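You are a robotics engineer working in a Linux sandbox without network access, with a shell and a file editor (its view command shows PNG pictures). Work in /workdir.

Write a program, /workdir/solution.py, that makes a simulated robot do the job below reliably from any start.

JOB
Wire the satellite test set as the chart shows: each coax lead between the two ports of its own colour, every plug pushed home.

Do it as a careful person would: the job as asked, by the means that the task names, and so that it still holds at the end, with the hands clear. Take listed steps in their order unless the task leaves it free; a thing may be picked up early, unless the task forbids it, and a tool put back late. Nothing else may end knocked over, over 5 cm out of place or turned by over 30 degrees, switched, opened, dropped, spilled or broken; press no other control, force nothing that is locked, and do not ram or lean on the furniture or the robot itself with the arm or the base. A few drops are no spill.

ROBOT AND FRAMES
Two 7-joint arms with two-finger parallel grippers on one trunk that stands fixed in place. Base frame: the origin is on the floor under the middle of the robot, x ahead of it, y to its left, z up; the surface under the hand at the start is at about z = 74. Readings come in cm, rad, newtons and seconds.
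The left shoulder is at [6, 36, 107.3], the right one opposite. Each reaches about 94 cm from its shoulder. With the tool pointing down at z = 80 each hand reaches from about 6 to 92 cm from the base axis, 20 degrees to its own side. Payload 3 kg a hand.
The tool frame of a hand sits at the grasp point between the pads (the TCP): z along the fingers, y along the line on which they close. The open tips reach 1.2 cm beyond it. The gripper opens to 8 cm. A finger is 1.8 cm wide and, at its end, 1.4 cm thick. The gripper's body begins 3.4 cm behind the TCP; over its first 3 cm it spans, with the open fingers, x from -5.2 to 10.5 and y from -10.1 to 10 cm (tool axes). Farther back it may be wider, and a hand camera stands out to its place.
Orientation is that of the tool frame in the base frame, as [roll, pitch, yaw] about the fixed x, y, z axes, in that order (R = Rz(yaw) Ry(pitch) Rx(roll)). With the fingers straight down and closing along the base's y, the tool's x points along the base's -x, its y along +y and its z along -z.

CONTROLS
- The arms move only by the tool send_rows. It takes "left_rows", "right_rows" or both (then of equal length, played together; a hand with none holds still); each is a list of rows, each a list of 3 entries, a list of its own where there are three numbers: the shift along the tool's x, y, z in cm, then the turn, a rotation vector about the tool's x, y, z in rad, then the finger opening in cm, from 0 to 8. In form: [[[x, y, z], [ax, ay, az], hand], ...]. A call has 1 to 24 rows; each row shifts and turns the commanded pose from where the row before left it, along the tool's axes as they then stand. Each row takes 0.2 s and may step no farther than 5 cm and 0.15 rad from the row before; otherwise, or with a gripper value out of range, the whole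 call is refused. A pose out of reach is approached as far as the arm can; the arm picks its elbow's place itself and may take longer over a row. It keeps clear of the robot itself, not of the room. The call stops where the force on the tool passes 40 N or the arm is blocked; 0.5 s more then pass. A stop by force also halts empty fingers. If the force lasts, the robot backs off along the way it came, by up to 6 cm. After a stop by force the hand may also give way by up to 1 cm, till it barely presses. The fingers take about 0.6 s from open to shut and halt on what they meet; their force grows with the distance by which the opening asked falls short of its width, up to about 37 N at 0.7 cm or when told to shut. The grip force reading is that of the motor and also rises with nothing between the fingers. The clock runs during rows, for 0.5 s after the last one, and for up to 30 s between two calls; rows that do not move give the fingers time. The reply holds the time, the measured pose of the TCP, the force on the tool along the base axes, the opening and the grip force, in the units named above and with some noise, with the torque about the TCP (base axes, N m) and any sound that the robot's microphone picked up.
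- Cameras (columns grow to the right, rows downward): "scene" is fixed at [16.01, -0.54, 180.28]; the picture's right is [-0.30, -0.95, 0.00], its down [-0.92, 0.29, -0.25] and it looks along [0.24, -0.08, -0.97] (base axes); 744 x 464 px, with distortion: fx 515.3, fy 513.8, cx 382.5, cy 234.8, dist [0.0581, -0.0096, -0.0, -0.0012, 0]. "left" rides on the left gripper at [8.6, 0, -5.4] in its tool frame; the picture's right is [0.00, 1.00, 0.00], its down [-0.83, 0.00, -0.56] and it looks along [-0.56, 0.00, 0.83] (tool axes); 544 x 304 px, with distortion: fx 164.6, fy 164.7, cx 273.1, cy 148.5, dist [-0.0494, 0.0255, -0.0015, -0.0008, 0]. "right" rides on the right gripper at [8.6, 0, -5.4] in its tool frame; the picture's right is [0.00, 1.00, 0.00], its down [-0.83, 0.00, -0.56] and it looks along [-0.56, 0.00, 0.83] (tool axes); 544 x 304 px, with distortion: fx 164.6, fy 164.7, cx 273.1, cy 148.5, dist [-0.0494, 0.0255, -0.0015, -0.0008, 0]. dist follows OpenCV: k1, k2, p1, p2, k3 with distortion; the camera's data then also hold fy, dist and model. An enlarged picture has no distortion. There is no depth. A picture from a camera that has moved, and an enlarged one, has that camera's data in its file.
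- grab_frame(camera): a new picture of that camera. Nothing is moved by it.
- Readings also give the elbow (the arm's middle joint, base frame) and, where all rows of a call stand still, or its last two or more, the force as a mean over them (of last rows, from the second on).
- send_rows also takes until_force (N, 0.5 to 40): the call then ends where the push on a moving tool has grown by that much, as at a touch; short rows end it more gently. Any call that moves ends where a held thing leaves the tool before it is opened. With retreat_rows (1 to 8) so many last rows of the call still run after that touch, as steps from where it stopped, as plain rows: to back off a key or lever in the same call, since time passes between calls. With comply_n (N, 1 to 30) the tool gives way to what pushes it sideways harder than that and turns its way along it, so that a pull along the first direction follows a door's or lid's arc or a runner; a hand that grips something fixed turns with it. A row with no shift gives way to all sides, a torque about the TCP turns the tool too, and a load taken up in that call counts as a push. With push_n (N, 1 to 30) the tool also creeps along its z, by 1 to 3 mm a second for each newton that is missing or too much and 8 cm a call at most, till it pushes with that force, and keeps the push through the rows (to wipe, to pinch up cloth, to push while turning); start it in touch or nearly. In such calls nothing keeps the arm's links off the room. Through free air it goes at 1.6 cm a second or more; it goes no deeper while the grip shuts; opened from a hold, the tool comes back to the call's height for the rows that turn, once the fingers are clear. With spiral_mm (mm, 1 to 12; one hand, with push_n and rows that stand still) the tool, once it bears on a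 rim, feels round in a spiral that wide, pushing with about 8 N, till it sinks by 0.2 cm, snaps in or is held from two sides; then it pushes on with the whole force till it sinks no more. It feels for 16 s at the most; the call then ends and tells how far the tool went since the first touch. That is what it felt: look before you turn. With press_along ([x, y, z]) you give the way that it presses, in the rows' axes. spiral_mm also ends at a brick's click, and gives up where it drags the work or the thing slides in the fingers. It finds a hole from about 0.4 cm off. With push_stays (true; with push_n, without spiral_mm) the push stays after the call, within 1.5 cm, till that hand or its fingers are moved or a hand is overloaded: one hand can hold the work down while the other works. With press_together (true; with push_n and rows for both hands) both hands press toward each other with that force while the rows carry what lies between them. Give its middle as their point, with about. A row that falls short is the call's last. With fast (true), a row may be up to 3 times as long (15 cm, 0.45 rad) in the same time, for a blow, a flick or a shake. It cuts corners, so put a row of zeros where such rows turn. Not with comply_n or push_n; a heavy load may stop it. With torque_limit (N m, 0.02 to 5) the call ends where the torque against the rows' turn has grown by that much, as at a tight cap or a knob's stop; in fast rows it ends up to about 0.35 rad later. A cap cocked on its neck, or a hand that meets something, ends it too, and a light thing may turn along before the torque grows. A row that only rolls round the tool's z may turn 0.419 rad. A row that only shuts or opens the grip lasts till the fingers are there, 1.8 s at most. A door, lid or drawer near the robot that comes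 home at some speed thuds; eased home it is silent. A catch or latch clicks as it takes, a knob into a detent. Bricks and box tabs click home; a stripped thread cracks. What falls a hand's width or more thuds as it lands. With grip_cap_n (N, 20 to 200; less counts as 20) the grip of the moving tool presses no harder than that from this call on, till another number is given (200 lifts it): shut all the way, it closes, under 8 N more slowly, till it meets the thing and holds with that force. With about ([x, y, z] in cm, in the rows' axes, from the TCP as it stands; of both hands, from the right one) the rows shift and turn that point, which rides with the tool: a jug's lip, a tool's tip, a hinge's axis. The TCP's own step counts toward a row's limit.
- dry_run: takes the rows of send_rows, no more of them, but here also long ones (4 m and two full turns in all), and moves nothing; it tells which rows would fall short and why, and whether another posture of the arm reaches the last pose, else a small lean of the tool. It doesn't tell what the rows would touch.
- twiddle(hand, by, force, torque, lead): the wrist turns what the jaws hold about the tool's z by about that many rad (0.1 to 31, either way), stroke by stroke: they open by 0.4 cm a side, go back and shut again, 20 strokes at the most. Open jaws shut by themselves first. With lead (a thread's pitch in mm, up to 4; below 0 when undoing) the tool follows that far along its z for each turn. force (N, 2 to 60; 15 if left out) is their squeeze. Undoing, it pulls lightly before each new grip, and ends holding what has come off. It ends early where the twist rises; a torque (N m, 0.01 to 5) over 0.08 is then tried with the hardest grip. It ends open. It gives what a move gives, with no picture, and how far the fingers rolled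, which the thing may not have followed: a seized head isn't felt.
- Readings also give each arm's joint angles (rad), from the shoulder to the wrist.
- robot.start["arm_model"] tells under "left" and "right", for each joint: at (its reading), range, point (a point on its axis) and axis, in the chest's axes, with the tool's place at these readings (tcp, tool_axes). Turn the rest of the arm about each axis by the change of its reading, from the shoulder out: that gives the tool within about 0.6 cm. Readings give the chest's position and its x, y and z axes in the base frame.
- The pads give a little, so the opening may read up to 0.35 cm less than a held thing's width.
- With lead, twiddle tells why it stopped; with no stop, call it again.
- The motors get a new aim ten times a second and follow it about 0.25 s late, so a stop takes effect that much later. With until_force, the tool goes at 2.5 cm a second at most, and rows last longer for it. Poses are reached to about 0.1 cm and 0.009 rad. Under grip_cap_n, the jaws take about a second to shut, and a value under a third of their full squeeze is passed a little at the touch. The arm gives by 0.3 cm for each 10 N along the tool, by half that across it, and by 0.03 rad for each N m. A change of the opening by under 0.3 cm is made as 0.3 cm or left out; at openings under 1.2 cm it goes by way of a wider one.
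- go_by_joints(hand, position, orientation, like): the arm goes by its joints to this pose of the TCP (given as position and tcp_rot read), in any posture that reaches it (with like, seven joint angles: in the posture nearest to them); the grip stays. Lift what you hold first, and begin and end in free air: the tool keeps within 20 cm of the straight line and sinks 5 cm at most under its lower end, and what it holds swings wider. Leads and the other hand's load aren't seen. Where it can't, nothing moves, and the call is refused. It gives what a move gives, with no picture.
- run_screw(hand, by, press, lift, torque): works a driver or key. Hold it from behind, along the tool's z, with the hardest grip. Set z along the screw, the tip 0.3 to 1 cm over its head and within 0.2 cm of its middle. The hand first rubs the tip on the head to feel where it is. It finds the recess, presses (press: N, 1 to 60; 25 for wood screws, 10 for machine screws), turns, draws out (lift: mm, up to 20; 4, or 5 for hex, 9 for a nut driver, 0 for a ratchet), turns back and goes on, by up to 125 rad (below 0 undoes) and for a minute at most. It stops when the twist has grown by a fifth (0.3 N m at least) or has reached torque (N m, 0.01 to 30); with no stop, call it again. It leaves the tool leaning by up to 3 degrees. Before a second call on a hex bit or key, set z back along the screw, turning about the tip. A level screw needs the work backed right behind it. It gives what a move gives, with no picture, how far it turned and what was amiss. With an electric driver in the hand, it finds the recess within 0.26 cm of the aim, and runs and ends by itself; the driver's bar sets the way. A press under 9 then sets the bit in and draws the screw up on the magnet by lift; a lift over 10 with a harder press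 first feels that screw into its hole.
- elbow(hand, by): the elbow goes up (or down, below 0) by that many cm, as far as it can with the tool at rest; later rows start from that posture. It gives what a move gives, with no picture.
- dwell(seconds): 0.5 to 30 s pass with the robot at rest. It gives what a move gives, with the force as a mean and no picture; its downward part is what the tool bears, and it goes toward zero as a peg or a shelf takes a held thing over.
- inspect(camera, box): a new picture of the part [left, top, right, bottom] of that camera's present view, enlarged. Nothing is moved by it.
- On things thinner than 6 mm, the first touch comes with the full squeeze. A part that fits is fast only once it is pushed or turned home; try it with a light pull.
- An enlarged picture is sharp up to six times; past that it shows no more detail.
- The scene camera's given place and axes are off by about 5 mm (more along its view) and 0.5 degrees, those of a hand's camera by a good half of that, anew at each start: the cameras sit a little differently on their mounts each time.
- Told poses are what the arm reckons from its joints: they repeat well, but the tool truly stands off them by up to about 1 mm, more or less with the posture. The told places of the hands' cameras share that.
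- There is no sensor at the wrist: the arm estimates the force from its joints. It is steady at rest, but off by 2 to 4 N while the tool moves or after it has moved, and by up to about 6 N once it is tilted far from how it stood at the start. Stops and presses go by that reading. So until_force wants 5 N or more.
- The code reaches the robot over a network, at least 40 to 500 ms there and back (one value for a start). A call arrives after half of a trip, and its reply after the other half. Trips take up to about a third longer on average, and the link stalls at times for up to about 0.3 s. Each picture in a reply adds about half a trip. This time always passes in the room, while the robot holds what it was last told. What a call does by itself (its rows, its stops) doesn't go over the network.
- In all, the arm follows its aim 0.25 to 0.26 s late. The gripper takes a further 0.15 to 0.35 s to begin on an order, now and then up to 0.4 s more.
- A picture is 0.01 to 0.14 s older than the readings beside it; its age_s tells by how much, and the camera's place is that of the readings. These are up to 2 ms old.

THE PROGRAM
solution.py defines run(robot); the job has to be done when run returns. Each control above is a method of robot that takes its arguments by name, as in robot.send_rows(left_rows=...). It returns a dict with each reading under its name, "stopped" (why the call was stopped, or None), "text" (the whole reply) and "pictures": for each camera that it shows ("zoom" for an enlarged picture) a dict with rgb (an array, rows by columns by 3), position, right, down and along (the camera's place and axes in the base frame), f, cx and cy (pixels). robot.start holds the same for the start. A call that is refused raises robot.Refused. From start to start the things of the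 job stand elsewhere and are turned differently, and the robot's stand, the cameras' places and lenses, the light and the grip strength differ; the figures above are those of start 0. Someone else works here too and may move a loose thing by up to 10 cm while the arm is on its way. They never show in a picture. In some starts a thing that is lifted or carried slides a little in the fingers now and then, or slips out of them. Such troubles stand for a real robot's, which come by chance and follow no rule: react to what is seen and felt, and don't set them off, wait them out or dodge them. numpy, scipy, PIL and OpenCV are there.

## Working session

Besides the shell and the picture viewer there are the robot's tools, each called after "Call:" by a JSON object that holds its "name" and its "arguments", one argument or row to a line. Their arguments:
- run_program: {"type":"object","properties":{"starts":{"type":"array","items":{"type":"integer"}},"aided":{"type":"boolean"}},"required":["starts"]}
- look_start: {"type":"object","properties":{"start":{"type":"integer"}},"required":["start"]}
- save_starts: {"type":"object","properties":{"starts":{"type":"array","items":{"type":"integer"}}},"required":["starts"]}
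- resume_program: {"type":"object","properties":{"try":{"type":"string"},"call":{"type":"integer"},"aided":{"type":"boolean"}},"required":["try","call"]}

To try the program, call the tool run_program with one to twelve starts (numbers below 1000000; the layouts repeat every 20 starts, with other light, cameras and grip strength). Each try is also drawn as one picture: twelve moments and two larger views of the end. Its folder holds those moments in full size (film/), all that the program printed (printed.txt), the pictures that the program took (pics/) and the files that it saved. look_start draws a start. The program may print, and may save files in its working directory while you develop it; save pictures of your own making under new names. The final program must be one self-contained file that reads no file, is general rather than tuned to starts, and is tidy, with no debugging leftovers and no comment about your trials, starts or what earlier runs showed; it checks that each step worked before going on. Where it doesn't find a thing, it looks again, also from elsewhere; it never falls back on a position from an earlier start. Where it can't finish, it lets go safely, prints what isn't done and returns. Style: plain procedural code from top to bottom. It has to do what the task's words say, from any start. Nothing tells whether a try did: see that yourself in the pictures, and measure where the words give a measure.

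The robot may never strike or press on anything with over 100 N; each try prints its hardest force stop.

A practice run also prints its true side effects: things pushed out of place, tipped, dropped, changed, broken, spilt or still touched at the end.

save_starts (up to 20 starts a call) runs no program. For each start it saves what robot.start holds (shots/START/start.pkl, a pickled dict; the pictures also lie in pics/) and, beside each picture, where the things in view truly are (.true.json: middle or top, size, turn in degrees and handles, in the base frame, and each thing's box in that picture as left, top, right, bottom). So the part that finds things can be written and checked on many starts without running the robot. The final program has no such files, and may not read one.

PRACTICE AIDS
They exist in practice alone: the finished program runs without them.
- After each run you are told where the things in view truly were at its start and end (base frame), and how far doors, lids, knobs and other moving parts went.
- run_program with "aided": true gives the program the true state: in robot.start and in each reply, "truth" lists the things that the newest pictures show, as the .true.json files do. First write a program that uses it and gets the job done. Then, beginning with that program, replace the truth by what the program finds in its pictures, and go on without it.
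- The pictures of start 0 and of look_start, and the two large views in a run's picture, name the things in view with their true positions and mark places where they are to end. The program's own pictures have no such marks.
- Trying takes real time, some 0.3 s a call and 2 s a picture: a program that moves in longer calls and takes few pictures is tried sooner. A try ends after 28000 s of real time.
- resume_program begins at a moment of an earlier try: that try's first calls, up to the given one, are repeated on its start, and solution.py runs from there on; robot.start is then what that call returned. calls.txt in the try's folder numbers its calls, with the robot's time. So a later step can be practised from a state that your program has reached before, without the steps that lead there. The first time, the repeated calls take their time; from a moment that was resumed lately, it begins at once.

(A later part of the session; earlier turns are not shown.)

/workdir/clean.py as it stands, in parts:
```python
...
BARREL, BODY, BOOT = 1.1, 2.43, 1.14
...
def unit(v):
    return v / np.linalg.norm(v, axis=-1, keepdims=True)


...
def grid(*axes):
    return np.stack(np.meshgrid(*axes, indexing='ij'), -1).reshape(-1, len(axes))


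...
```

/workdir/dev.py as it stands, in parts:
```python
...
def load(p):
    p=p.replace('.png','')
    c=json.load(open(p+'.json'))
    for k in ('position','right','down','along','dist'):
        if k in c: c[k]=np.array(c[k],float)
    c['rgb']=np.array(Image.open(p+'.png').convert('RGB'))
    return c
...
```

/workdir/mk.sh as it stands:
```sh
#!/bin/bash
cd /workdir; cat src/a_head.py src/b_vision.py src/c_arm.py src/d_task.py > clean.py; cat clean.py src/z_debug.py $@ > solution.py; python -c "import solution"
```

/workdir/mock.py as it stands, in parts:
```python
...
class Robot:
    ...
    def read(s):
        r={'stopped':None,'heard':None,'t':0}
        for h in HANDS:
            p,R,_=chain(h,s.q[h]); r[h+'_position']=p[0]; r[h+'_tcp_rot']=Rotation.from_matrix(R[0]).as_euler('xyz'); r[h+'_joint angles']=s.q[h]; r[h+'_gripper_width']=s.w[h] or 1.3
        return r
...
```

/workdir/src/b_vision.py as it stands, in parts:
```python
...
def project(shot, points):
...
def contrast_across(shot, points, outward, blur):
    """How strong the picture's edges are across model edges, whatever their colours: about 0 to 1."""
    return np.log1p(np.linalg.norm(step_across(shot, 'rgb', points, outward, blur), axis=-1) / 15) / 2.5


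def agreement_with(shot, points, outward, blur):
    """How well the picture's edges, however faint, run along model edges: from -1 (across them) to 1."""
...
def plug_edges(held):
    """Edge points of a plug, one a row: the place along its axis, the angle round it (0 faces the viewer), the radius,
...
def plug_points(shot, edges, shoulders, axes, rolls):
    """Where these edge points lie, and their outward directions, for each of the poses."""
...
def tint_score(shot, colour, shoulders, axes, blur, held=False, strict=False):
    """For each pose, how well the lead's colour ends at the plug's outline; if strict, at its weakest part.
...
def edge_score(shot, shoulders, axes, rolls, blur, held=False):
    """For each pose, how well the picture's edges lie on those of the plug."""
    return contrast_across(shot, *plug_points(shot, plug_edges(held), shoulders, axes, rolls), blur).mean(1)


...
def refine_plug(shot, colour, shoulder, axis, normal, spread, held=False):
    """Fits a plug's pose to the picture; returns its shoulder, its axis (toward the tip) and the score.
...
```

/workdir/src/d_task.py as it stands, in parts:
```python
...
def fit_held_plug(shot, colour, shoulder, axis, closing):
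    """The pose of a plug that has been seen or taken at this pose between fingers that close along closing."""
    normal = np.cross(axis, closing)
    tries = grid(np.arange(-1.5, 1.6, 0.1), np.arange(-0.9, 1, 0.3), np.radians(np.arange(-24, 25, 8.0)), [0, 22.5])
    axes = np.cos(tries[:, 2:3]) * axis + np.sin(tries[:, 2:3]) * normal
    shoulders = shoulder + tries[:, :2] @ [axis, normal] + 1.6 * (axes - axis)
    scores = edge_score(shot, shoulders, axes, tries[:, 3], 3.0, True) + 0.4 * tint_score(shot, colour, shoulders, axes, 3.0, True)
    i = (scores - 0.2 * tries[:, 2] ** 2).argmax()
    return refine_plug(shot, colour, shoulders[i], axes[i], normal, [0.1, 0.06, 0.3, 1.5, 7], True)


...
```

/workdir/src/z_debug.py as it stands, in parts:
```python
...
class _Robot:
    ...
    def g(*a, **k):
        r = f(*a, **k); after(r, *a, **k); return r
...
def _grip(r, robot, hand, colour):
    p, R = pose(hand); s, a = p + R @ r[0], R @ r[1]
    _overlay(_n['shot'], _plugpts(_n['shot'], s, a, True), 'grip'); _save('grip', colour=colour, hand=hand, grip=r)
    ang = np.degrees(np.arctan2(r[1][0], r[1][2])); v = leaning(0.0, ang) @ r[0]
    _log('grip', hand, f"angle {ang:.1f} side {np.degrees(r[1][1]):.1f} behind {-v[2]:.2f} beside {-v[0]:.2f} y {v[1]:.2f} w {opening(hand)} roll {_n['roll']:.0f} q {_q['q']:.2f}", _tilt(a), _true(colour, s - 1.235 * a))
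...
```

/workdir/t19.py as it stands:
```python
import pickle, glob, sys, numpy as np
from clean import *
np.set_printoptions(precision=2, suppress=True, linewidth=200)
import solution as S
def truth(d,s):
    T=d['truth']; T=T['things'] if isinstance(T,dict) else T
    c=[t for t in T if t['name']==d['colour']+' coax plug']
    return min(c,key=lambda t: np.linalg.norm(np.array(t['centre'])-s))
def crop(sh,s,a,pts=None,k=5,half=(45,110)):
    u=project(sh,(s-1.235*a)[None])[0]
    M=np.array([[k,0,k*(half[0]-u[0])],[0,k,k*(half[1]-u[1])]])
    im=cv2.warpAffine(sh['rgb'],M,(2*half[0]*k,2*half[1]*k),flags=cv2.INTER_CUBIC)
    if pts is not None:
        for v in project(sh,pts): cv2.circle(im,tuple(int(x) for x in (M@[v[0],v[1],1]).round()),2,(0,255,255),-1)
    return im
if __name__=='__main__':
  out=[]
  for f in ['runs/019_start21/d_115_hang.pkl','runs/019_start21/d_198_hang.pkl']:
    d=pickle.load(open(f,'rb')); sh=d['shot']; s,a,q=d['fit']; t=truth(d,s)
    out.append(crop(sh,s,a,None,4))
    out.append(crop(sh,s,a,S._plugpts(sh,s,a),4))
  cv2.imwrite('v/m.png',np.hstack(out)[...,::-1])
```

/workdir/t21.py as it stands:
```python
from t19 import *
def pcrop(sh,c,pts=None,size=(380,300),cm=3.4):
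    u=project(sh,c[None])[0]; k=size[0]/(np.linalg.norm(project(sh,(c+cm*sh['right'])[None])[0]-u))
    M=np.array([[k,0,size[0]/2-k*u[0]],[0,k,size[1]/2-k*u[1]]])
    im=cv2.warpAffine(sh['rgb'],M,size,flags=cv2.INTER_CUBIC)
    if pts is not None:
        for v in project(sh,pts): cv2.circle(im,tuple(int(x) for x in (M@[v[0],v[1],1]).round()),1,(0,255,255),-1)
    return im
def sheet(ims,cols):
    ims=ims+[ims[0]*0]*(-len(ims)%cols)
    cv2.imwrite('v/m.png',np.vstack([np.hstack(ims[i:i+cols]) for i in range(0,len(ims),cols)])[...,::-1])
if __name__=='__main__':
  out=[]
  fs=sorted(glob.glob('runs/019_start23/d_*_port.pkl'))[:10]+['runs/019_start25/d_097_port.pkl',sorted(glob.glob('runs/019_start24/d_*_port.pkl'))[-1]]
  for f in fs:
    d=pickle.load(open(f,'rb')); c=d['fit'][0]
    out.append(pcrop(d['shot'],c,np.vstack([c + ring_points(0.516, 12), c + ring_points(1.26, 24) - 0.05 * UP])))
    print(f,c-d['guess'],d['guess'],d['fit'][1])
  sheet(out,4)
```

```bash
cd /workdir && sed -n '/found yellow/,$p' runs/022_start50/log.txt | cut -c1-200; ls runs/022_start50/pics | tail -12; echo; sed -n '/found white/,$p' runs/022_start47/log.txt | cut -c1-180
```

```text
[103 171s] found yellow [([58.0, -26.9, 74.7], 68, 0.65), ([55.8, -25.5, 74.7], 62, 0.63)]
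[103 171s] plan pick right [ 55.79 -25.55  74.69] -50.0 0 2.0
[107 187s]     send_rows right stopped in row 4far along as the tool got heard None F [2.5, 1.1, -1.1]
[107 189s] SETBACK yellow the fingers came down on something
[114 195s] found yellow [([58.1, -26.9, 74.7], 68, 0.65), ([55.8, -25.6, 74.7], 62, 0.58)]
[114 195s] plan pick right [ 58.05 -26.92  74.69] -50.0 0 2.0
[118 205s]     send_rows right stopped in row 4far along as the tool got heard None F [2.2, 0.4, -2.6]
[118 206s] SETBACK yellow the fingers came down on something
[125 212s] found yellow [([55.7, -25.5, 74.7], 61, 0.58), ([58.1, -26.8, 74.7], 68, 0.58)]
[125 212s] plan pick right [ 55.75 -25.5   74.69] -50.0 0 2.0
[129 223s]     send_rows right stopped in row 4far along as the tool got heard None F [3.4, 0.8, -1.5]
[129 224s] SETBACK yellow the fingers came down on something
[136 231s] found yellow [([58.1, -26.9, 74.7], 68, 0.58), ([55.8, -25.5, 74.7], 61, 0.52)]
[136 231s] plan pick right [ 58.06 -26.89  74.69] -50.0 0 2.0
[140 241s]     send_rows right stopped in row 5far along as the tool got heard None F [3.4, 0.5, -1.1]
[140 242s] SETBACK yellow the fingers came down on something
[140 242s] END the fingers came down on something
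[140 242s] home 4 real 597 Fri Dec 25 14:33:12 2026
153_zoom.json
153_zoom.png
156_zoom.json
156_zoom.png
164_left.json
164_left.png
165_right.json
165_right.png
166_zoom.json
166_zoom.png
168_zoom.json
168_zoom.png

[186 320s] found white [([39.4, -30.2, 74.7], 68, 0.71), ([43.9, -32.0, 74.7], 68, 0.7)]
[186 320s] plan pick right [ 43.88 -31.99  74.69] -50.0 12 3.2
[192 335s] picked white [('right', 1.31)]
[193 338s] REFUSED go_by_joints it found no way there; nothing moved
[199 356s] hang white [ 53.03 -35.77 100.46] off [ 1.39 -0.79  0.25] tilt 3.1 az -115 q 0.76 
[201 358s] hang white [ 53.08 -35.69 100.54] off [0.06 0.08 0.08] tilt 3.0 az -121 q 0.64 
[203 360s] hang white [ 53.03 -35.61 100.43] off [-0.05  0.08 -0.11] tilt 1.9 az -135 q 0.78 
[203 360s] tri [ 53.1  -35.91 100.51] tilt 2.4 az -126 
[207 367s] grip left angle 44.8 side 0.1 behind 2.08 beside 0.84 y -0.11 w 1.3 roll 1 q 0.64 tilt 0.3 az -28 
[208 367s] grip right angle 41.9 side -0.0 behind 1.92 beside 0.79 y -0.02 w 1.31 roll 0 q 0.65 tilt 3.0 az 65 
[210 370s] port [ 55.77 -17.76  77.84] off [0.27 0.19 0.14] q 0.72
[211 370s] grip right angle 31.7 side -3.3 behind 3.06 beside 0.74 y 0.14 w 1.31 roll -3 q 0.58 tilt 10.7 az 38 
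[213 373s] port [ 55.75 -17.78  77.8 ] off [0.25 0.17 0.1 ] q 0.73
[214 373s] grip right angle 9.4 side -2.9 behind 3.60 beside -0.06 y 0.16 w 1.31 roll 15 q 0.65 tilt 22.2 az 51 
[214 373s] SETBACK white the plug in the right hand could not be pushed home
[225 397s] hang white [ 55.27  22.82 102.59] off [ 3.39 -2.2   2.37] tilt 35.8 az -162 q 0.45 
[227 405s] hang white [ 51.93  28.93 102.39] off [0.05 3.92 2.17] tilt 39.7 az -167 q 0.57 
[229 411s] hang white [ 52.15  25.54 101.98] off [ 0.22 -3.4  -0.41] tilt 41.2 az -158 q 0.69 
[231 412s] hang white [ 52.32  25.7  102.04] off [0.17 0.16 0.07] tilt 40.3 az -162 q 0.53 
[233 414s] hang white [ 52.13  25.4  102.01] off [-0.02 -0.14  0.03] tilt 41.2 az -158 q 0.71 
[235 416s] hang white [ 52.13  25.4  101.89] off [-0.    0.   -0.12] tilt 40.9 az -158 q 0.54 
[237 418s] hang white [ 52.16  25.43 101.99] off [ 0.03  0.03 -0.02] tilt 41.1 az -158 q 0.71 
[239 419s] hang white [ 52.15  25.42 101.93] off [-0.02 -0.01 -0.06] tilt 41.2 az -158 q 0.52 
[241 421s] hang white [ 52.14  25.39 102.  ] off [-0.02 -0.04  0.01] tilt 41.1 az -158 q 0.72 
[243 422s] hang white [ 52.25  25.52 101.98] off [ 0.1   0.13 -0.02] tilt 40.2 az -161 q 0.54 
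[245 424s] hang white [ 52.1   25.38 101.99] off [-0.04 -0.01 -0.01] tilt 41.4 az -158 q 0.7 
[247 426s] hang white [ 52.18  25.4  101.94] off [ 0.07  0.02 -0.05] tilt 40.4 az -160 q 0.53 
[247 426s] SETBACK white the hanging plug did not come to rest
[256 443s] hang white [ 52.36  25.8  102.04] off [0.48 0.79 1.82] tilt 40.4 az -160 q 0.53 
[258 450s] hang white [ 52.53  26.14 102.15] off [0.65 1.12 1.93] tilt 39.9 az -161 q 0.55 
[260 456s] hang white [ 52.17  25.45 102.01] off [-0.36 -0.7  -0.14] tilt 40.9 az -158 q 0.7 
[262 458s] hang white [ 52.23  25.48 101.95] off [ 0.06  0.03 -0.06] tilt 40.6 az -160 q 0.53 
[264 460s] hang white [ 52.13  25.44 101.99] off [-0.04 -0.01 -0.02] tilt 40.9 az -158 q 0.71 
[266 461s] hang white [ 52.24  25.53 101.98] off [ 0.11  0.1  -0.01] tilt 39.8 az -161 q 0.53 
[268 463s] hang white [ 52.12  25.39 101.99] off [-0.01 -0.04 -0.  ] tilt 41.2 az -158 q 0.71 
[270 465s] hang white [ 52.24  25.53 101.98] off [ 0.12  0.14 -0.01] tilt 39.8 az -161 q 0.53 
[272 466s] hang white [ 52.09  25.38 102.01] off [-0.03 -0.01  0.02] tilt 41.2 az -158 q 0.71 
[274 468s] hang white [ 52.28  25.55 101.99] off [ 0.18  0.17 -0.02] tilt 39.9 az -161 q 0.54 
[276 470s] hang white [ 52.13  25.4  102.  ] off [ 0.04  0.01 -0.01] tilt 41.0 az -158 q 0.7 
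[278 471s] hang white [ 52.19  25.43 101.94] off [ 0.06  0.03 -0.06] tilt 40.4 az -160 q 0.55 
[278 471s] SETBACK white the hanging plug did not come to rest
[287 488s] hang white [ 52.44  25.97 102.1 ] off [0.56 0.95 1.89] tilt 40.1 az -161 q 0.55 
[289 497s] hang white [ 52.75  26.62 102.32] off [0.87 1.6  2.11] tilt 38.8 az -164 q 0.54 
[292 508s] hang white [ 52.46  26.48 102.25] off [0.58 1.46 2.04] tilt 39.7 az -164 q 0.49 
[295 523s] hang white [ 52.88  26.36 101.96] off [1.   1.35 1.74] tilt 37.7 az -160 q 0.6 
[297 534s] hang white [ 52.12  25.47 102.  ] off [-0.76 -0.89  0.04] tilt 41.5 az -158 q 0.66 
[299 536s] hang white [ 54.15  27.86 103.59] off [2.03 2.39 1.59] tilt 24.2 az 116 q 0.37 
[301 537s] hang white [ 52.08  25.42 102.01] off [-0.04 -0.06  0.01] tilt 41.3 az -158 q 0.67 
[303 539s] hang white [ 52.34  25.51 102.75] off [0.26 0.09 0.74] tilt 15.3 az 121 q 0.35 
[305 540s] hang white [ 52.15  25.51 101.97] off [ 0.08  0.1  -0.05] tilt 41.2 az -158 q 0.67 
[307 542s] hang white [ 55.61  29.74 103.58] off [3.46 4.23 1.61] tilt 26.4 az -179 q 0.37 
[309 544s] hang white [ 52.13  25.5  101.99] off [-0.02 -0.02  0.02] tilt 40.9 az -158 q 0.68 
[311 545s] hang white [ 55.21  29.06 103.73] off [3.07 3.56 1.74] tilt 19.8 az 148 q 0.39 
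[313 547s] hang white [ 52.13  25.51 101.98] off [-0.01  0.02 -0.01] tilt 41.2 az -158 q 0.67 
[315 548s] hang white [ 55.36  29.25 103.93] off [3.23 3.73 1.95] tilt 23.8 az 118 q 0.37 
[315 548s] SETBACK white the hanging plug did not come to rest
[324 565s] hang white [ 52.36  25.85 102.06] off [0.48 0.84 1.84] tilt 40.5 az -160 q 0.54 
[326 574s] hang white [ 52.7   26.53 102.29] off [0.82 1.51 2.08] tilt 39.6 az -162 q 0.55 
[329 598s] hang white [ 52.45  26.6  102.36] off [0.57 1.59 2.14] tilt 40.4 az -165 q 0.51 
[332 618s] hang white [ 53.    26.45 101.96] off [1.11 1.44 1.74] tilt 36.8 az -161 q 0.63 
[334 624s] hang white [ 52.15  25.53 101.97] off [-0.84 -0.93  0.02] tilt 41.1 az -158 q 0.65 
[336 626s] hang white [ 54.8   28.52 103.66] off [2.65 2.99 1.68] tilt 19.8 az 132 q 0.37 
[338 628s] hang white [ 52.09  25.42 102.01] off [-0.06 -0.11  0.04] tilt 41.3 az -158 q 0.66 
[340 629s] hang white [ 54.92  28.66 103.66] off [2.82 3.24 1.65] tilt 20.7 az 124 q 0.36 
[342 631s] hang white [ 52.1   25.47 101.98] off [ 0.01  0.05 -0.03] tilt 40.9 az -158 q 0.67 
[344 632s] hang white [ 52.15  25.5  101.94] off [ 0.04  0.03 -0.05] tilt 41.1 az -158 q 0.55 
[344 632s] tri [ 52.2   25.58 101.96] tilt 41.0 az -158 
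[346 636s] SETBACK white the fingers missed the hanging plug
[356 655s]     TIGHT send_rows left link 10 -0.8 gap 53.1 room 0.18 [ 0.32 -0.36 -0.5   2.85  0.99  0.58 -2.06]
[358 660s] seated [59.67 -7.08 77.85]
[359 660s] seated [53.27  6.43 80.14]
[360 660s] seated [ 59.68 -10.71  77.89]
[361 660s] seated [60.49  6.44 80.13]
[362 660s] seated [ 59.67 -14.3   77.82]
[363 660s] seated [49.66  6.37 80.13]
[364 660s] seated [ 59.67 -17.99  77.88]
[365 660s] seated [56.85  6.39 80.15]
[368 660s] found white [([45.0, 27.1, 74.7], -103, 0.71), ([44.5, 32.1, 74.7], 75, 0.69)]
[368 660s] plan pick left [44.51 32.09 74.69] -50.0 0 2.0
[372 672s]     send_rows left stopped in row 4far along as the tool got heard None F [1.3, 2.0, 3.7]
[372 674s] SETBACK white the fingers came down on something
[379 681s] found white [([44.9, 27.1, 74.7], -105, 0.7), ([45.1, 31.6, 74.7], 61, 0.61)]
[379 681s] plan pick left [45.08 31.58 74.69] -50.0 0 2.0
[383 691s]     send_rows left stopped in row 3far along as the tool got heard None F [-0.8, 1.4, 0.2]
[383 692s] SETBACK white the fingers came down on something
[386 695s]     TIGHT send_rows left link 0 1.1 gap 27.8 room 0.32 [ 1.73 -0.31 -1.12  2.71 -1.27  1.26 -0.56]
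[390 699s] found white [([44.9, 27.1, 74.7], -104, 0.7), ([45.1, 31.6, 74.7], 61, 0.55)]
[390 699s] plan pick left [44.94 27.14 74.69] -50.0 0 2.0
[394 713s]     send_rows left stopped in row 4far along as the tool got heard None F [-2.1, 0.2, 2.7]
[394 714s] SETBACK white the fingers came down on something
[397 717s]     TIGHT send_rows left link 10 -2.2 gap 50.9 room 0.58 [-0.29  0.08  0.06  2.45  0.79  1.24  0.58]
[401 720s] found white [([45.0, 27.1, 74.7], -105, 0.64), ([45.1, 31.6, 74.7], 62, 0.53)]
[401 720s] plan pick left [45.05 31.64 74.69] -20 180 2.0
[405 729s]     send_rows left stopped in row 4far along as the tool got heard None F [-1.2, 1.7, 3.1]
[405 730s] SETBACK white the fingers came down on something
[405 730s] END the fingers came down on something
[405 730s] home 8 real 1814 Fri Dec 25 14:52:51 2026
```

```bash
cd /workdir && cat mont.py; ls runs/022_start47/o_2[0-4]* | tr '\n' ' '; grep -h "hang" runs/019_start2[35]/log.txt | grep -v "tilt [0-9]\.[0-9]" | cut -c1-170 | head -20; python - <<'F'
import cv2,numpy as np
fs=['o_208_grip','o_211_grip','o_214_grip','o_225_hang','o_229_hang','o_231_hang']
ims=[cv2.resize(cv2.imread(f'runs/022_start47/{f}.png'),(544,304)) for f in fs]
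cv2.imwrite('v/m.png',np.vstack([np.hstack(ims[:3]),np.hstack(ims[3:])]))
F
```

```text
import sys
from PIL import Image, ImageDraw
def mont(files, out, cols=2, scale=1.0):
    ims=[Image.open(f).convert('RGB') for f in files]
    ims=[i.resize((int(i.width*scale),int(i.height*scale)),Image.LANCZOS) for i in ims]
    w=max(i.width for i in ims); h=max(i.height for i in ims)
    M=Image.new('RGB',(w*cols,h*((len(ims)+cols-1)//cols)))
    d=ImageDraw.Draw(M)
    for k,(i,f) in enumerate(zip(ims,files)):
        M.paste(i,((k%cols)*w,(k//cols)*h)); d.text(((k%cols)*w+3,(k//cols)*h+3),f.split('/')[-1],fill=(255,0,255))
    M.save(out)
if __name__=='__main__':
    mont(sys.argv[4:],sys.argv[1],int(sys.argv[2]),float(sys.argv[3]))
runs/022_start47/o_201_hang.png runs/022_start47/o_203_hang.png runs/022_start47/o_207_grip.png runs/022_start47/o_208_grip.png runs/022_start47/o_210_port.png runs/022_start47/o_211_grip.png runs/022_start47/o_213_port.png runs/022_start47/o_214_grip.png runs/022_start47/o_225_hang.png runs/022_start47/o_227_hang.png runs/022_start47/o_229_hang.png runs/022_start47/o_231_hang.png runs/022_start47/o_233_hang.png runs/022_start47/o_235_hang.png runs/022_start47/o_237_hang.png runs/022_start47/o_239_hang.png runs/022_start47/o_241_hang.png runs/022_start47/o_243_hang.png runs/022_start47/o_245_hang.png runs/022_start47/o_247_hang.png [143 271s] hang green [61.15 27.3  99.5 ] off [ 4.28 -2.68  0.5 ] tilt 15.5 az -1 q 0.44 err [-0.28 -0.99  0.29] true tilt 5 yaw -13.0
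[243 448s] hang white [ 55.85 -29.8   99.61] off [-0.79  0.22  0.61] tilt 26.1 az -38 q 0.48 err [ 0.12  0.23 -0.18] true tilt 30 yaw -110.0
[245 453s] hang white [ 55.4  -28.55 101.22] off [-0.45  1.26  1.61] tilt 40.0 az 87 q 0.19 err [-0.34 -0.14  1.27] true tilt 30 yaw -111.0
[247 457s] hang white [ 56.26 -29.21  99.7 ] off [0.41 0.6  0.09] tilt 19.1 az -16 q 0.27 err [ 0.17  0.11 -0.04] true tilt 30 yaw -111.0
[249 461s] hang white [ 56.25 -29.15  99.68] off [0.4  0.65 0.07] tilt 22.4 az -27 q 0.21 err [ 0.13  0.26 -0.08] true tilt 30 yaw -111.0
[251 466s] hang white [ 56.37 -32.23 102.6 ] off [ 0.52 -2.43  2.99] tilt 32.6 az 75 q 0.22 err [ 0.49 -3.68  2.74] true tilt 30 yaw -111.0
[253 470s] hang white [ 56.26 -29.18  99.68] off [0.41 0.62 0.07] tilt 19.7 az -19 q 0.3 err [ 0.16  0.16 -0.05] true tilt 30 yaw -111.0
[255 475s] hang white [ 56.25 -29.09  99.67] off [0.4  0.71 0.06] tilt 20.3 az -19 q 0.22 err [ 0.14  0.25 -0.08] true tilt 30 yaw -111.0
[257 479s] hang white [ 56.26 -29.23  99.7 ] off [0.41 0.58 0.1 ] tilt 19.1 az -16 q 0.26 err [ 0.18  0.09 -0.03] true tilt 30 yaw -111.0
[259 483s] hang white [ 56.26 -29.17  99.68] off [0.41 0.63 0.07] tilt 20.7 az -22 q 0.24 err [ 0.15  0.19 -0.06] true tilt 30 yaw -111.0
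[259 483s] SETBACK white the hanging plug did not come to rest
[268 504s] hang white [ 56.23 -28.97  99.57] off [-0.41  1.05  0.57] tilt 22.9 az -28 q 0.33 err [ 0.11  0.45 -0.2 ] true tilt 30 yaw -111.0
[270 514s] hang white [ 56.44 -33.88 102.87] off [-0.2  -3.86  3.87] tilt 33.2 az 72 q 0.4 err [ 0.53 -5.32  3.  ] true tilt 30 yaw -111.0
[273 525s] hang white [ 49.56 -38.67 101.71] off [-7.07 -8.65  2.71] tilt 32.3 az 33 q 0.39 err [-6.69 -9.83  1.86] true tilt 30 yaw -111.0
[276 536s] hang white [ 53.7  -44.2  101.02] off [ -2.94 -14.17   2.02] tilt 33.0 az 4 q 0.53 err [ -2.67 -15.05   1.15] true tilt 30 yaw -111.0
[278 540s] hang white [ 54.45 -43.2  101.95] off [0.75 1.   0.93] tilt 36.2 az 2 q 0.26 err [ 0.22 -1.52  0.15] true tilt 33 yaw -81.0
[280 544s] hang white [ 54.65 -43.23 101.89] off [0.95 0.96 0.87] tilt 37.7 az -24 q 0.27 err [-0.03 -2.92  0.27] true tilt 30 yaw -62.0
[282 548s] hang white [ 54.65 -43.71 101.81] off [0.94 0.48 0.79] tilt 36.4 az -16 q 0.26 err [-0.06 -3.51  0.2 ] true tilt 30 yaw -62.0
[284 552s] hang white [ 54.64 -42.91 101.94] off [0.94 1.28 0.92] tilt 38.3 az -29 q 0.28 err [-0.03 -2.54  0.31] true tilt 30 yaw -62.0
[286 557s] hang white [ 52.4  -50.74 103.21] off [-1.3  -6.54  2.19] tilt 36.0 az 29 q 0.45 err [ -2.23 -11.09   1.6 ] true tilt 30 yaw -62.0
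```

View /workdir/v/m.png

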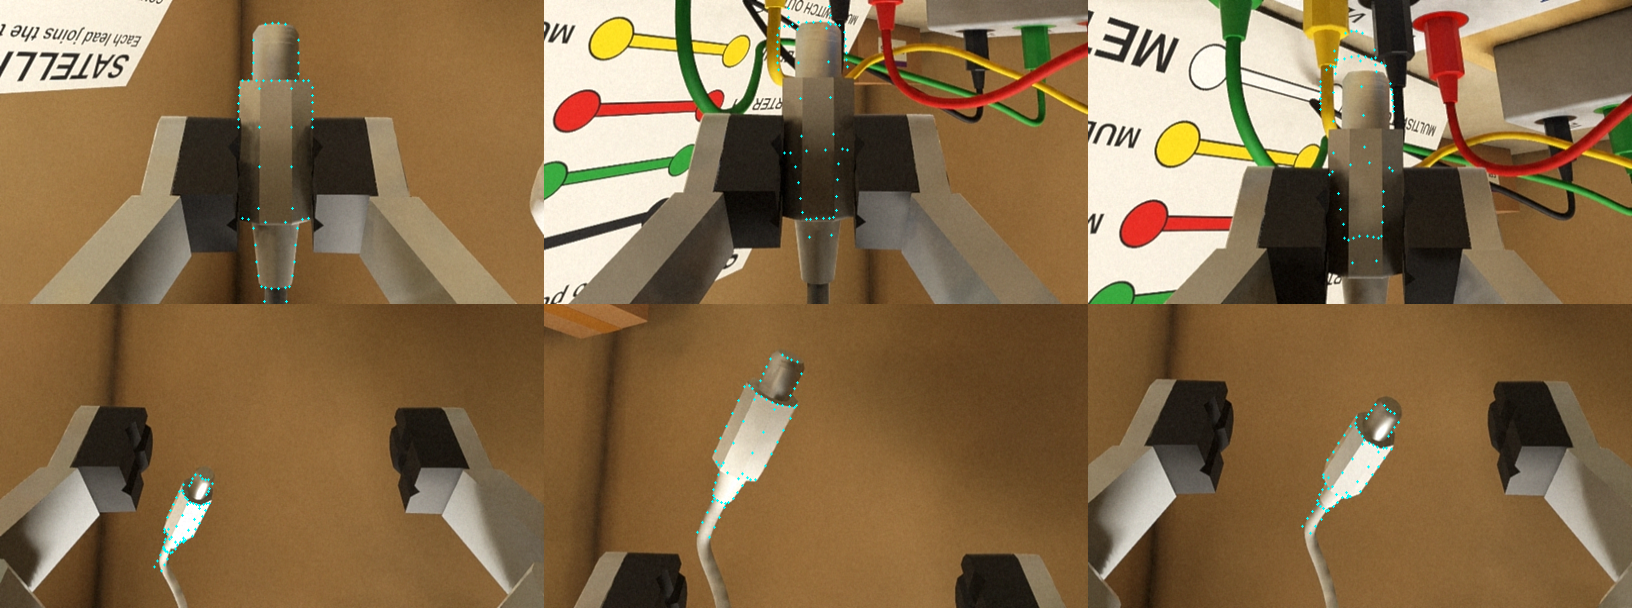

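```bash
cd /workdir && ls runs/02[02]_*/d_*_grip.pkl | wc -l; grep -h " grip " runs/02[02]_*/log.txt | awk '{print $6,$10,$12,$14,$20}' | python -c "
import sys,numpy as np
a=np.array([list(map(float,l.split())) for l in sys.stdin]); np.set_printoptions(precision=2,suppress=True)
print(np.percentile(a,[0,1,5,50,95,99,100],axis=0))"
cat > t30.py <<'F'
from t21 import *
# second measurement against the first
rows=[]
for run in sorted(glob.glob('runs/02[02]_*')):
    prev={}
    for f in sorted(glob.glob(run+'/d_*_grip.pkl')):
        d=pickle.load(open(f,'rb')); k=d['colour'],d['hand']
        if k in prev:
            g0,g1=prev[k],d['grip']
            m0,m1=g0[0]+BARREL*g0[1],g1[0]+BARREL*g1[1]
            rows.append((np.linalg.norm(m0-m1),np.degrees(np.arccos(min(1,g0[1]@g1[1]))),f,k))
        prev[k]=d['grip']
rows.sort(key=lambda r:-r[0])
for r in rows[:12]: print(r)
print(np.percentile([r[:2] for r in rows],[50,90],axis=0))
F
OMP_NUM_THREADS=1 python t30.py
```

```text
389
[[ 9.4   1.82 -0.06 -0.18  0.46]
 [37.68  1.86  0.43 -0.16  0.46]
 [40.3   1.9   0.55 -0.14  0.5 ]
 [44.5   2.04  0.73 -0.04  0.64]
 [46.8   2.2   0.91  0.05  0.76]
 [47.84  2.43  0.98  0.09  0.78]
 [50.2   3.6   1.15  0.16  0.79]]
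(np.float64(1.1856521805441602), np.float64(10.707540396720958), 'runs/022_start47/d_211_grip.pkl', ('white', 'right'))
(np.float64(1.0050366372722181), np.float64(22.240226079217987), 'runs/022_start47/d_214_grip.pkl', ('white', 'right'))
(np.float64(0.6583548429553973), np.float64(7.261595788833058), 'runs/022_start51/d_173_grip.pkl', ('green', 'left'))
(np.float64(0.5751652700768591), np.float64(5.9492642342027455), 'runs/022_start43/d_173_grip.pkl', ('green', 'left'))
(np.float64(0.45817543495976), np.float64(5.344634044142005), 'runs/020_start33/d_188_grip.pkl', ('green', 'left'))
(np.float64(0.4556306643429462), np.float64(4.708041450856036), 'runs/022_start47/d_177_grip.pkl', ('green', 'left'))
(np.float64(0.33218287575940253), np.float64(2.4968822459550304), 'runs/022_start49/d_086_grip.pkl', ('black', 'right'))
(np.float64(0.3215543226001976), np.float64(2.6427620144841573), 'runs/022_start44/d_043_grip.pkl', ('red', 'left'))
(np.float64(0.3017733449206396), np.float64(2.156794734284836), 'runs/020_start40/d_052_grip.pkl', ('red', 'left'))
(np.float64(0.29633387400757105), np.float64(2.0749875408236598), 'runs/020_start40/d_177_grip.pkl', ('green', 'right'))
(np.float64(0.2912865110488742), np.float64(2.700378586749584), 'runs/022_start49/d_097_grip.pkl', ('black', 'left'))
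(np.float64(0.2801974640953697), np.float64(2.228095804805918), 'runs/022_start49/d_223_grip.pkl', ('white', 'left'))
[[0.08 0.58]
 [0.19 2.24]]
```

```bash
cd /workdir && cat > t31.py <<'F'
from t21 import *
import multiprocessing as mp
def load(f):
    d=pickle.load(open(f,'rb')); g=d['grip']
    if f.endswith(('47/d_211_grip.pkl','47/d_214_grip.pkl')): g=pickle.load(open('runs/022_start47/d_208_grip.pkl','rb'))['grip']
    p,R=d['poses'][d['hand']]
    return d,p+R@g[0],R@g[1],R[:,1]
def one(f):
    d,shoulder,axis,closing=load(f); shot=d['shot']; colour=d['colour']
    normal=np.cross(axis,closing)
    tries = grid(np.arange(-1.55, 1.6, 0.1), np.arange(-0.75, 1, 0.3), np.radians(np.arange(-20, 25, 8.0)), [0, 22.5])
    axes = np.cos(tries[:, 2:3]) * axis + np.sin(tries[:, 2:3]) * normal
    sh = shoulder + tries[:, :2] @ [axis, normal] + 1.6 * (axes - axis)
    u0=project(shot,np.array([shoulder,shoulder-BODY*axis])); k=np.linalg.norm(u0[0]-u0[1])/BODY
    far=np.maximum(np.linalg.norm(project(shot,sh)-u0[0],axis=1),np.linalg.norm(project(shot,sh-BODY*axes)-u0[1],axis=1))/k>0.45
    E=plug_edges(True); P=plug_points(shot,E,sh,axes,tries[:,3])
    c=contrast_across(shot,*P,3.0); a=agreement_with(shot,*P,3.0)
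    t=tint_score(shot, colour, sh, axes, 3.0, True)
    ends=E[:,4]!=0
    F=np.array([c.mean(1),t,a.mean(1),a[:,ends].mean(1),c[:,ends].mean(1),(a*c).mean(1),(a*c)[:,ends].mean(1)]).T
    return F.astype(np.float32),far
if __name__=='__main__':
    fs=sorted(glob.glob('runs/02[02]_*/d_*_grip.pkl'))
    with mp.Pool(2) as P: R=P.map(one,fs)
    pickle.dump((fs,R),open('v/t31.pkl','wb'))
    for w in ([1,.4,0,0,0,0,0],[0,0,1,0,0,0,0],[0,0,0,1,0,0,0],[0,0,1,1,0,0,0],[0,0,0,0,0,1,0],[0,0,0,0,0,1,1],[1,.4,0,1,0,0,0],[1,.4,0,.5,0,0,0],[1,.4,1,0,0,0,0],[0,.4,1,1,0,0,0]):
        w=np.array(w)/np.sum(w)
        m=np.array([(F@w)[~far].max()-(F@w)[far].max() for F,far in R])
        print(w,np.percentile(m,[0,1,5,50]).round(3),[fs[i][-20:-9] for i in np.argsort(m)[:4]])
F
time OMP_NUM_THREADS=1 python t31.py
```

```text
[0.71 0.29 0.   0.   0.   0.   0.  ] [-0.    0.03  0.1   0.17] ['art47/d_214', 'art47/d_211', 'art46/d_201', 'art36/d_232']
[0. 0. 1. 0. 0. 0. 0.] [0.02 0.06 0.1  0.19] ['art47/d_214', 'art46/d_071', 'art46/d_084', 'art26/d_086']
[0. 0. 0. 1. 0. 0. 0.] [-0.09 -0.    0.07  0.33] ['art33/d_230', 'art39/d_230', 'art50/d_094', 'art26/d_099']
[0.  0.  0.5 0.5 0.  0.  0. ] [0.06 0.09 0.14 0.28] ['art47/d_214', 'art26/d_086', 'art40/d_177', 'art42/d_084']
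[0. 0. 0. 0. 0. 1. 0.] [-0.    0.04  0.06  0.12] ['art47/d_214', 'art26/d_218', 'art47/d_123', 'art47/d_211']
[0.  0.  0.  0.  0.  0.5 0.5] [0.03 0.06 0.07 0.12] ['art47/d_211', 'art35/d_211', 'art52/d_204', 'art46/d_201']
[0.42 0.17 0.   0.42 0.   0.   0.  ] [0.05 0.12 0.17 0.25] ['art47/d_211', 'art47/d_214', 'art46/d_201', 'art35/d_211']
[0.53 0.21 0.   0.26 0.   0.   0.  ] [0.03 0.1  0.16 0.22] ['art47/d_211', 'art46/d_201', 'art47/d_214', 'art36/d_232']
[0.42 0.17 0.42 0.   0.   0.   0.  ] [0.01 0.09 0.13 0.18] ['art47/d_214', 'art47/d_211', 'art46/d_201', 'art26/d_218']
[0.   0.17 0.42 0.42 0.   0.   0.  ] [0.05 0.12 0.17 0.27] ['art47/d_214', 'art47/d_211', 'art26/d_086', 'art46/d_201']
real	0m25.310s
user	0m43.896s
sys	0m4.763s
```

```bash
cd /workdir && cat > sub.py <<'F'
def sub(path, a, b):
    s=open(path).read(); assert s.count(a)==1, (path,a,s.count(a)); open(path,'w').write(s.replace(a,b))
F
python - <<'F'
from sub import sub
sub('src/d_task.py','''    scores = edge_score(shot, shoulders, axes, tries[:, 3], 3.0, True) + 0.4 * tint_score(shot, colour, shoulders, axes, 3.0, True)
    i = (scores - 0.2 * tries[:, 2] ** 2).argmax()
''','''    ends = plug_edges(True)[plug_edges(True)[:, 4] != 0]
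    scores = edge_score(shot, shoulders, axes, tries[:, 3], 3.0, True) + 0.4 * tint_score(shot, colour, shoulders, axes, 3.0, True)
    scores += agreement_with(shot, *plug_points(shot, ends, shoulders, axes, tries[:, 3]), 3.0).mean(1)
    i = (scores - 0.3 * tries[:, 2] ** 2 - 0.1 * abs(tries[:, 0])).argmax()
''')
F
./mk.sh; cat > t32.py <<'F'
from t31 import *
def two(f):
    d,shoulder,axis,closing=load(f); shot=d['shot']; colour=d['colour']
    rng=np.random.default_rng(abs(hash(f))%1000); out=[]
    normal=np.cross(axis,closing)
    for mag in (0.15,1.0):
        sh=shoulder+mag*(rng.choice([-1,1])*axis+rng.uniform(-.5,.5)*normal); a=unit(axis+mag*rng.uniform(-.25,.25)*normal)
        s,a,q=fit_held_plug(shot,colour,sh,a,closing)
        e=(s+BARREL*a)-(shoulder+BARREL*axis)
        out+=[e@axis,e@normal,e@closing,np.degrees(np.arccos(min(1,a@axis))),q]
    return out
if __name__=='__main__':
    fs=sorted(glob.glob('runs/02[02]_*/d_*_grip.pkl'))
    with mp.Pool(2) as P: R=np.array(P.map(two,fs))
    print(np.percentile(abs(R),[50,90,99,100],axis=0))
    for k in (0,5):
        for i in np.argsort(-np.linalg.norm(R[:,k:k+3],axis=1))[:6]: print(fs[i],R[i])
F
time OMP_NUM_THREADS=1 python t32.py
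```

```text
[[ 0.    0.01  0.    0.09  0.64  0.    0.01  0.    0.08  0.64]
 [ 0.    0.02  0.    0.24  0.74  0.    0.02  0.    0.24  0.74]
 [ 0.04  0.26  0.02  2.11  0.77  0.04  0.23  0.02  2.14  0.77]
 [ 0.13  1.18  0.13 10.93  0.79  0.1   0.59  0.13  6.27  0.79]]
runs/022_start47/d_214_grip.pkl [ 0.13 -1.18 -0.04 10.93  0.62  0.01  0.1   0.04  3.31  0.62]
runs/020_start39/d_173_grip.pkl [ 0.03 -0.68 -0.13  6.72  0.48  0.01 -0.21  0.01  1.88  0.48]
runs/022_start43/d_160_grip.pkl [-0.1   0.55  0.11  5.72  0.52 -0.1   0.54  0.11  5.68  0.52]
runs/022_start43/d_215_grip.pkl [ 0.05 -0.32  0.01  2.64  0.68  0.   -0.01  0.    0.24  0.69]
runs/020_start40/d_082_grip.pkl [ 0.05 -0.25 -0.    2.04  0.74  0.05 -0.24 -0.    1.98  0.74]
runs/022_start51/d_160_grip.pkl [-0.04  0.18 -0.    1.47  0.56 -0.07  0.37  0.02  3.43  0.54]
runs/022_start46/d_155_grip.pkl [-0.    0.01  0.    0.19  0.53  0.04 -0.59 -0.13  6.27  0.55]
runs/022_start43/d_160_grip.pkl [-0.1   0.55  0.11  5.72  0.52 -0.1   0.54  0.11  5.68  0.52]
runs/022_start51/d_160_grip.pkl [-0.04  0.18 -0.    1.47  0.56 -0.07  0.37  0.02  3.43  0.54]
runs/020_start40/d_082_grip.pkl [ 0.05 -0.25 -0.    2.04  0.74  0.05 -0.24 -0.    1.98  0.74]
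runs/022_start49/d_223_grip.pkl [ 0.   -0.01 -0.    0.15  0.63 -0.04  0.22  0.01  1.81  0.63]
runs/020_start39/d_173_grip.pkl [ 0.03 -0.68 -0.13  6.72  0.48  0.01 -0.21  0.01  1.88  0.48]
real	1m58.916s
user	3m38.008s
sys	0m14.682s
```

```bash
cd /workdir && python mont.py v/m.png 3 1.0 runs/022_start43/o_160_grip.png runs/022_start43/o_173_grip.png runs/020_start39/o_173_grip.png runs/022_start46/o_155_grip.png runs/022_start51/o_160_grip.png runs/022_start51/o_173_grip.png; grep -h "grip left" runs/022_start43/log.txt runs/022_start51/log.txt runs/022_start46/log.txt runs/020_start39/log.txt| grep "^\[1[5-7]" | cut -c1-160
```

```text
[160 342s] grip left angle 46.5 side -2.4 behind 2.04 beside 0.44 y -0.06 w 1.32 roll 22 q 0.52 tilt 2.7 az 156 
[173 364s] grip left angle 40.8 side -0.5 behind 2.06 beside 0.70 y -0.09 w 1.32 roll 0 q 0.58 tilt 6.1 az -56 
[160 286s] grip left angle 47.3 side -1.5 behind 2.17 beside 0.56 y 0.11 w 1.29 roll 22 q 0.56 tilt 3.1 az 136 
[173 303s] grip left angle 40.2 side 0.0 behind 2.18 beside 0.79 y -0.00 w 1.29 roll -1 q 0.67 tilt 7.2 az -65 
[176 306s] grip left angle 40.4 side -0.2 behind 2.19 beside 0.77 y 0.05 w 1.29 roll -1 q 0.68 tilt 0.0 az 164 
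[155 321s] grip left angle 41.3 side -0.3 behind 2.20 beside 0.73 y 0.03 w 1.3 roll 1 q 0.53 tilt 3.6 az -73 
[168 340s] grip left angle 42.8 side -0.0 behind 2.14 beside 0.65 y 0.01 w 1.3 roll 1 q 0.63 tilt 1.3 az 89 
[173 321s] grip left angle 40.6 side 0.2 behind 2.00 beside 0.95 y -0.04 w 1.32 roll 0 q 0.47 tilt 4.4 az -68 err [ 0.07 -0.06  0.03] true tilt 4 yaw 127.0
```

View /workdir/v/m.png

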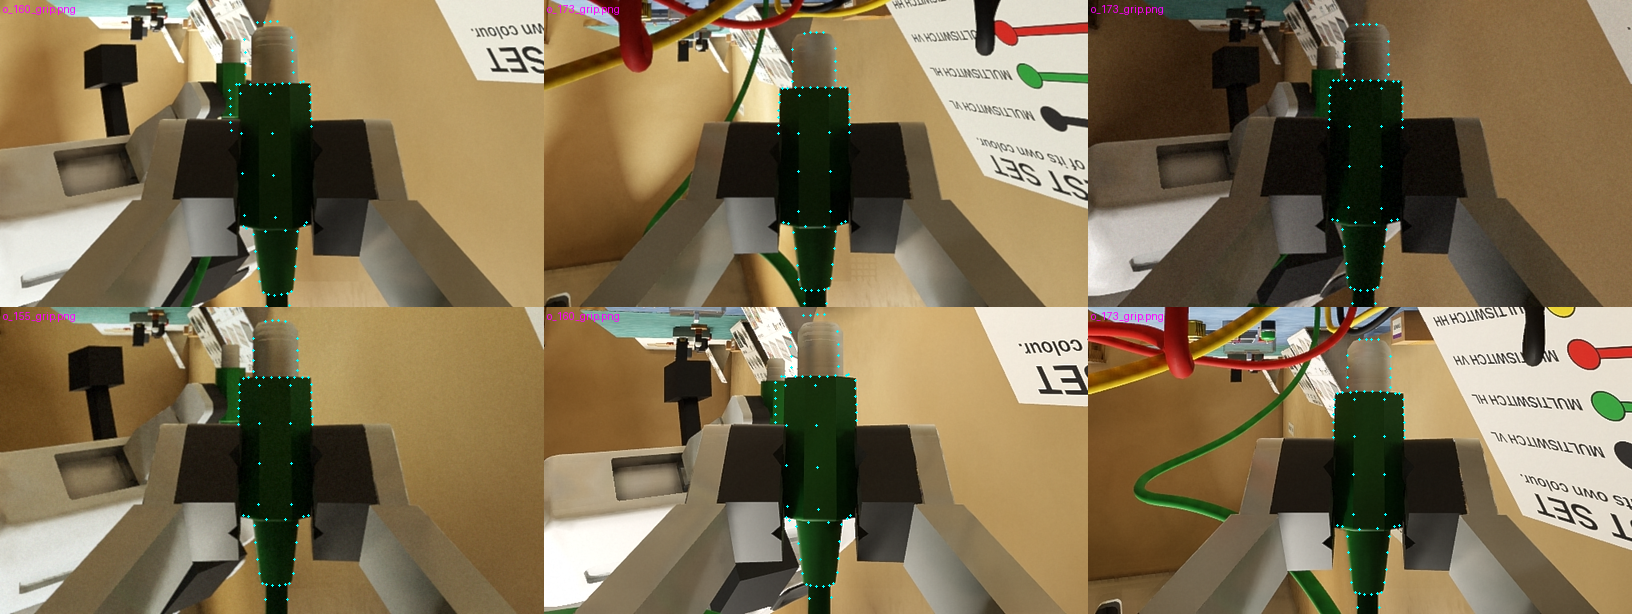

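```bash
cd /workdir && python - <<'F'
from sub import sub
sub('src/d_task.py','''    return refine_plug(shot, colour, shoulders[i], axes[i], normal, [0.1, 0.06, 0.3, 1.5, 7], True)
''','''    return max((refine_plug(shot, colour, *start, normal, [0.1, 0.06, 0.3, 1.5, 7], True)
                for start in ((shoulder, axis), (shoulders[i], axes[i]))), key=lambda fit: fit[2])
''')
F
./mk.sh; time OMP_NUM_THREADS=1 python t32.py
```

```text
[[ 0.    0.01  0.    0.09  0.64  0.    0.01  0.    0.08  0.64]
 [ 0.    0.02  0.    0.26  0.74  0.    0.02  0.    0.27  0.74]
 [ 0.03  0.21  0.02  1.81  0.77  0.06  0.48  0.12  4.71  0.77]
 [ 0.06  0.6   0.13  6.34  0.79  1.6   1.38  0.36 10.71  0.79]]
runs/022_start46/d_155_grip.pkl [ 0.04 -0.6  -0.13  6.34  0.55  0.04 -0.58 -0.13  6.22  0.55]
runs/022_start48/d_170_grip.pkl [ 0.06 -0.57 -0.    5.16  0.54 -0.01  0.05  0.    0.53  0.51]
runs/020_start26/d_218_grip.pkl [ 0.06 -0.24 -0.    1.73  0.5   0.    0.   -0.    0.    0.49]
runs/020_start33/d_175_grip.pkl [ 0.03 -0.22 -0.09  2.36  0.58 -0.01  0.09  0.04  1.06  0.48]
runs/022_start49/d_223_grip.pkl [-0.04  0.21  0.01  1.61  0.63  0.01 -0.03 -0.    0.24  0.63]
runs/020_start39/d_173_grip.pkl [ 0.01 -0.2   0.01  1.73  0.48  0.01 -0.21  0.01  1.85  0.48]
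runs/022_start47/d_214_grip.pkl [0.01 0.08 0.04 2.94 0.62 1.6  1.15 0.14 2.23 0.66]
runs/022_start52/d_115_grip.pkl [-0.    0.02 -0.    0.76  0.46  0.16 -1.38  0.14 10.71  0.49]
runs/020_start39/d_221_grip.pkl [ 0.    0.   -0.    0.08  0.48  1.01  0.35  0.36  6.5   0.53]
runs/022_start46/d_155_grip.pkl [ 0.04 -0.6  -0.13  6.34  0.55  0.04 -0.58 -0.13  6.22  0.55]
runs/020_start26/d_172_grip.pkl [ 0.   -0.01 -0.    0.2   0.52  0.04 -0.51 -0.12  5.35  0.55]
runs/022_start43/d_160_grip.pkl [ 0.   -0.   -0.    0.02  0.52 -0.08  0.47  0.01  4.62  0.51]
real	3m4.663s
user	5m46.995s
sys	0m15.824s
```

```bash
cd /workdir && cat > t33.py <<'F'
from t31 import *
def held_score(shot,colour,shoulders,axes,rolls,blur):
    edges=plug_edges(True)
    match=agreement_with(shot,*plug_points(shot,edges,shoulders,axes,rolls),blur)
    return np.array([edge_score(shot,shoulders,axes,rolls,blur,True),tint_score(shot,colour,shoulders,axes,blur,True),match.mean(1),match[:,edges[:,4]!=0].mean(1)]).T
def two(f):
    d,shoulder,axis,closing=load(f); shot=d['shot']; colour=d['colour']
    rng=np.random.default_rng(1); out=[]
    normal=np.cross(axis,closing)
    for mag in (0,0.15,0.15,0.3,0.5,1.0):
        sh=shoulder+mag*(rng.choice([-1,1])*axis+rng.uniform(-1,1)*normal); a=unit(axis+mag*rng.uniform(-.5,.5)*normal)
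        s,a,q=refine_plug(shot, colour, sh,a, normal, [0.1, 0.06, 0.3, 1.5, 7], True)
        e=(s+BARREL*a)-(shoulder+BARREL*axis)
        rolls=np.arange(-20,25,5.); n=len(rolls)
        out.append((np.linalg.norm(e),q,[held_score(shot,colour,np.tile(s,(n,1)),np.tile(a,(n,1)),rolls,b) for b in (1.0,2.0)]))
    return out
if __name__=='__main__':
    fs=sorted(glob.glob('runs/02[02]_*/d_*_grip.pkl'))
    with mp.Pool(2) as P: R=P.map(two,fs)
    pickle.dump((fs,R),open('v/t33.pkl','wb'))
    for b in (0,1):
      for w in ([1,0,0,0],[0,0,1,0],[1,.4,0,1],[1,0,1,0],[1,0,1,1],[1,.4,1,1]):
        E=np.array([max(r,key=lambda x:(x[2][b]@w).max())[0] for r in R])
        print(b,w,np.percentile(E,[50,90,99,100]),(E>0.2).sum(),[fs[i][-20:-9] for i in np.argsort(-E)[:5]])
F
time OMP_NUM_THREADS=1 python t33.py
```

```text
0 [1, 0, 0, 0] [0.01 0.02 0.12 0.57] 3 ['art43/d_160', 'art49/d_223', 'art39/d_173', 'art28/d_093', 'art47/d_164']
0 [0, 0, 1, 0] [0.01 0.03 0.17 0.57] 3 ['art43/d_160', 'art49/d_086', 'art49/d_223', 'art39/d_173', 'art51/d_160']
0 [1, 0.4, 0, 1] [0.01 0.03 0.12 0.57] 1 ['art43/d_160', 'art39/d_173', 'art51/d_160', 'art26/d_087', 'art33/d_043']
0 [1, 0, 1, 0] [0.01 0.03 0.17 0.57] 3 ['art43/d_160', 'art49/d_086', 'art49/d_223', 'art39/d_173', 'art51/d_160']
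0 [1, 0, 1, 1] [0.01 0.03 0.12 0.57] 1 ['art43/d_160', 'art39/d_173', 'art51/d_160', 'art26/d_087', 'art33/d_043']
0 [1, 0.4, 1, 1] [0.01 0.03 0.12 0.57] 1 ['art43/d_160', 'art39/d_173', 'art51/d_160', 'art26/d_087', 'art33/d_043']
1 [1, 0, 0, 0] [0.01 0.03 0.24 1.33] 5 ['art47/d_211', 'art47/d_214', 'art43/d_160', 'art40/d_082', 'art42/d_042']
1 [0, 0, 1, 0] [0.01 0.03 0.11 0.57] 2 ['art43/d_160', 'art49/d_223', 'art39/d_173', 'art33/d_043', 'art51/d_160']
1 [1, 0.4, 0, 1] [0.01 0.03 0.14 1.42] 3 ['art46/d_201', 'art43/d_160', 'art33/d_175', 'art39/d_173', 'art26/d_087']
1 [1, 0, 1, 0] [0.01 0.03 0.11 0.57] 2 ['art43/d_160', 'art49/d_223', 'art39/d_173', 'art33/d_043', 'art51/d_160']
1 [1, 0, 1, 1] [0.01 0.03 0.11 0.57] 1 ['art43/d_160', 'art39/d_173', 'art26/d_087', 'art33/d_043', 'art51/d_160']
1 [1, 0.4, 1, 1] [0.01 0.03 0.11 0.57] 1 ['art43/d_160', 'art39/d_173', 'art26/d_087', 'art33/d_043', 'art51/d_160']
real	3m7.460s
user	6m4.427s
sys	0m5.098s
```

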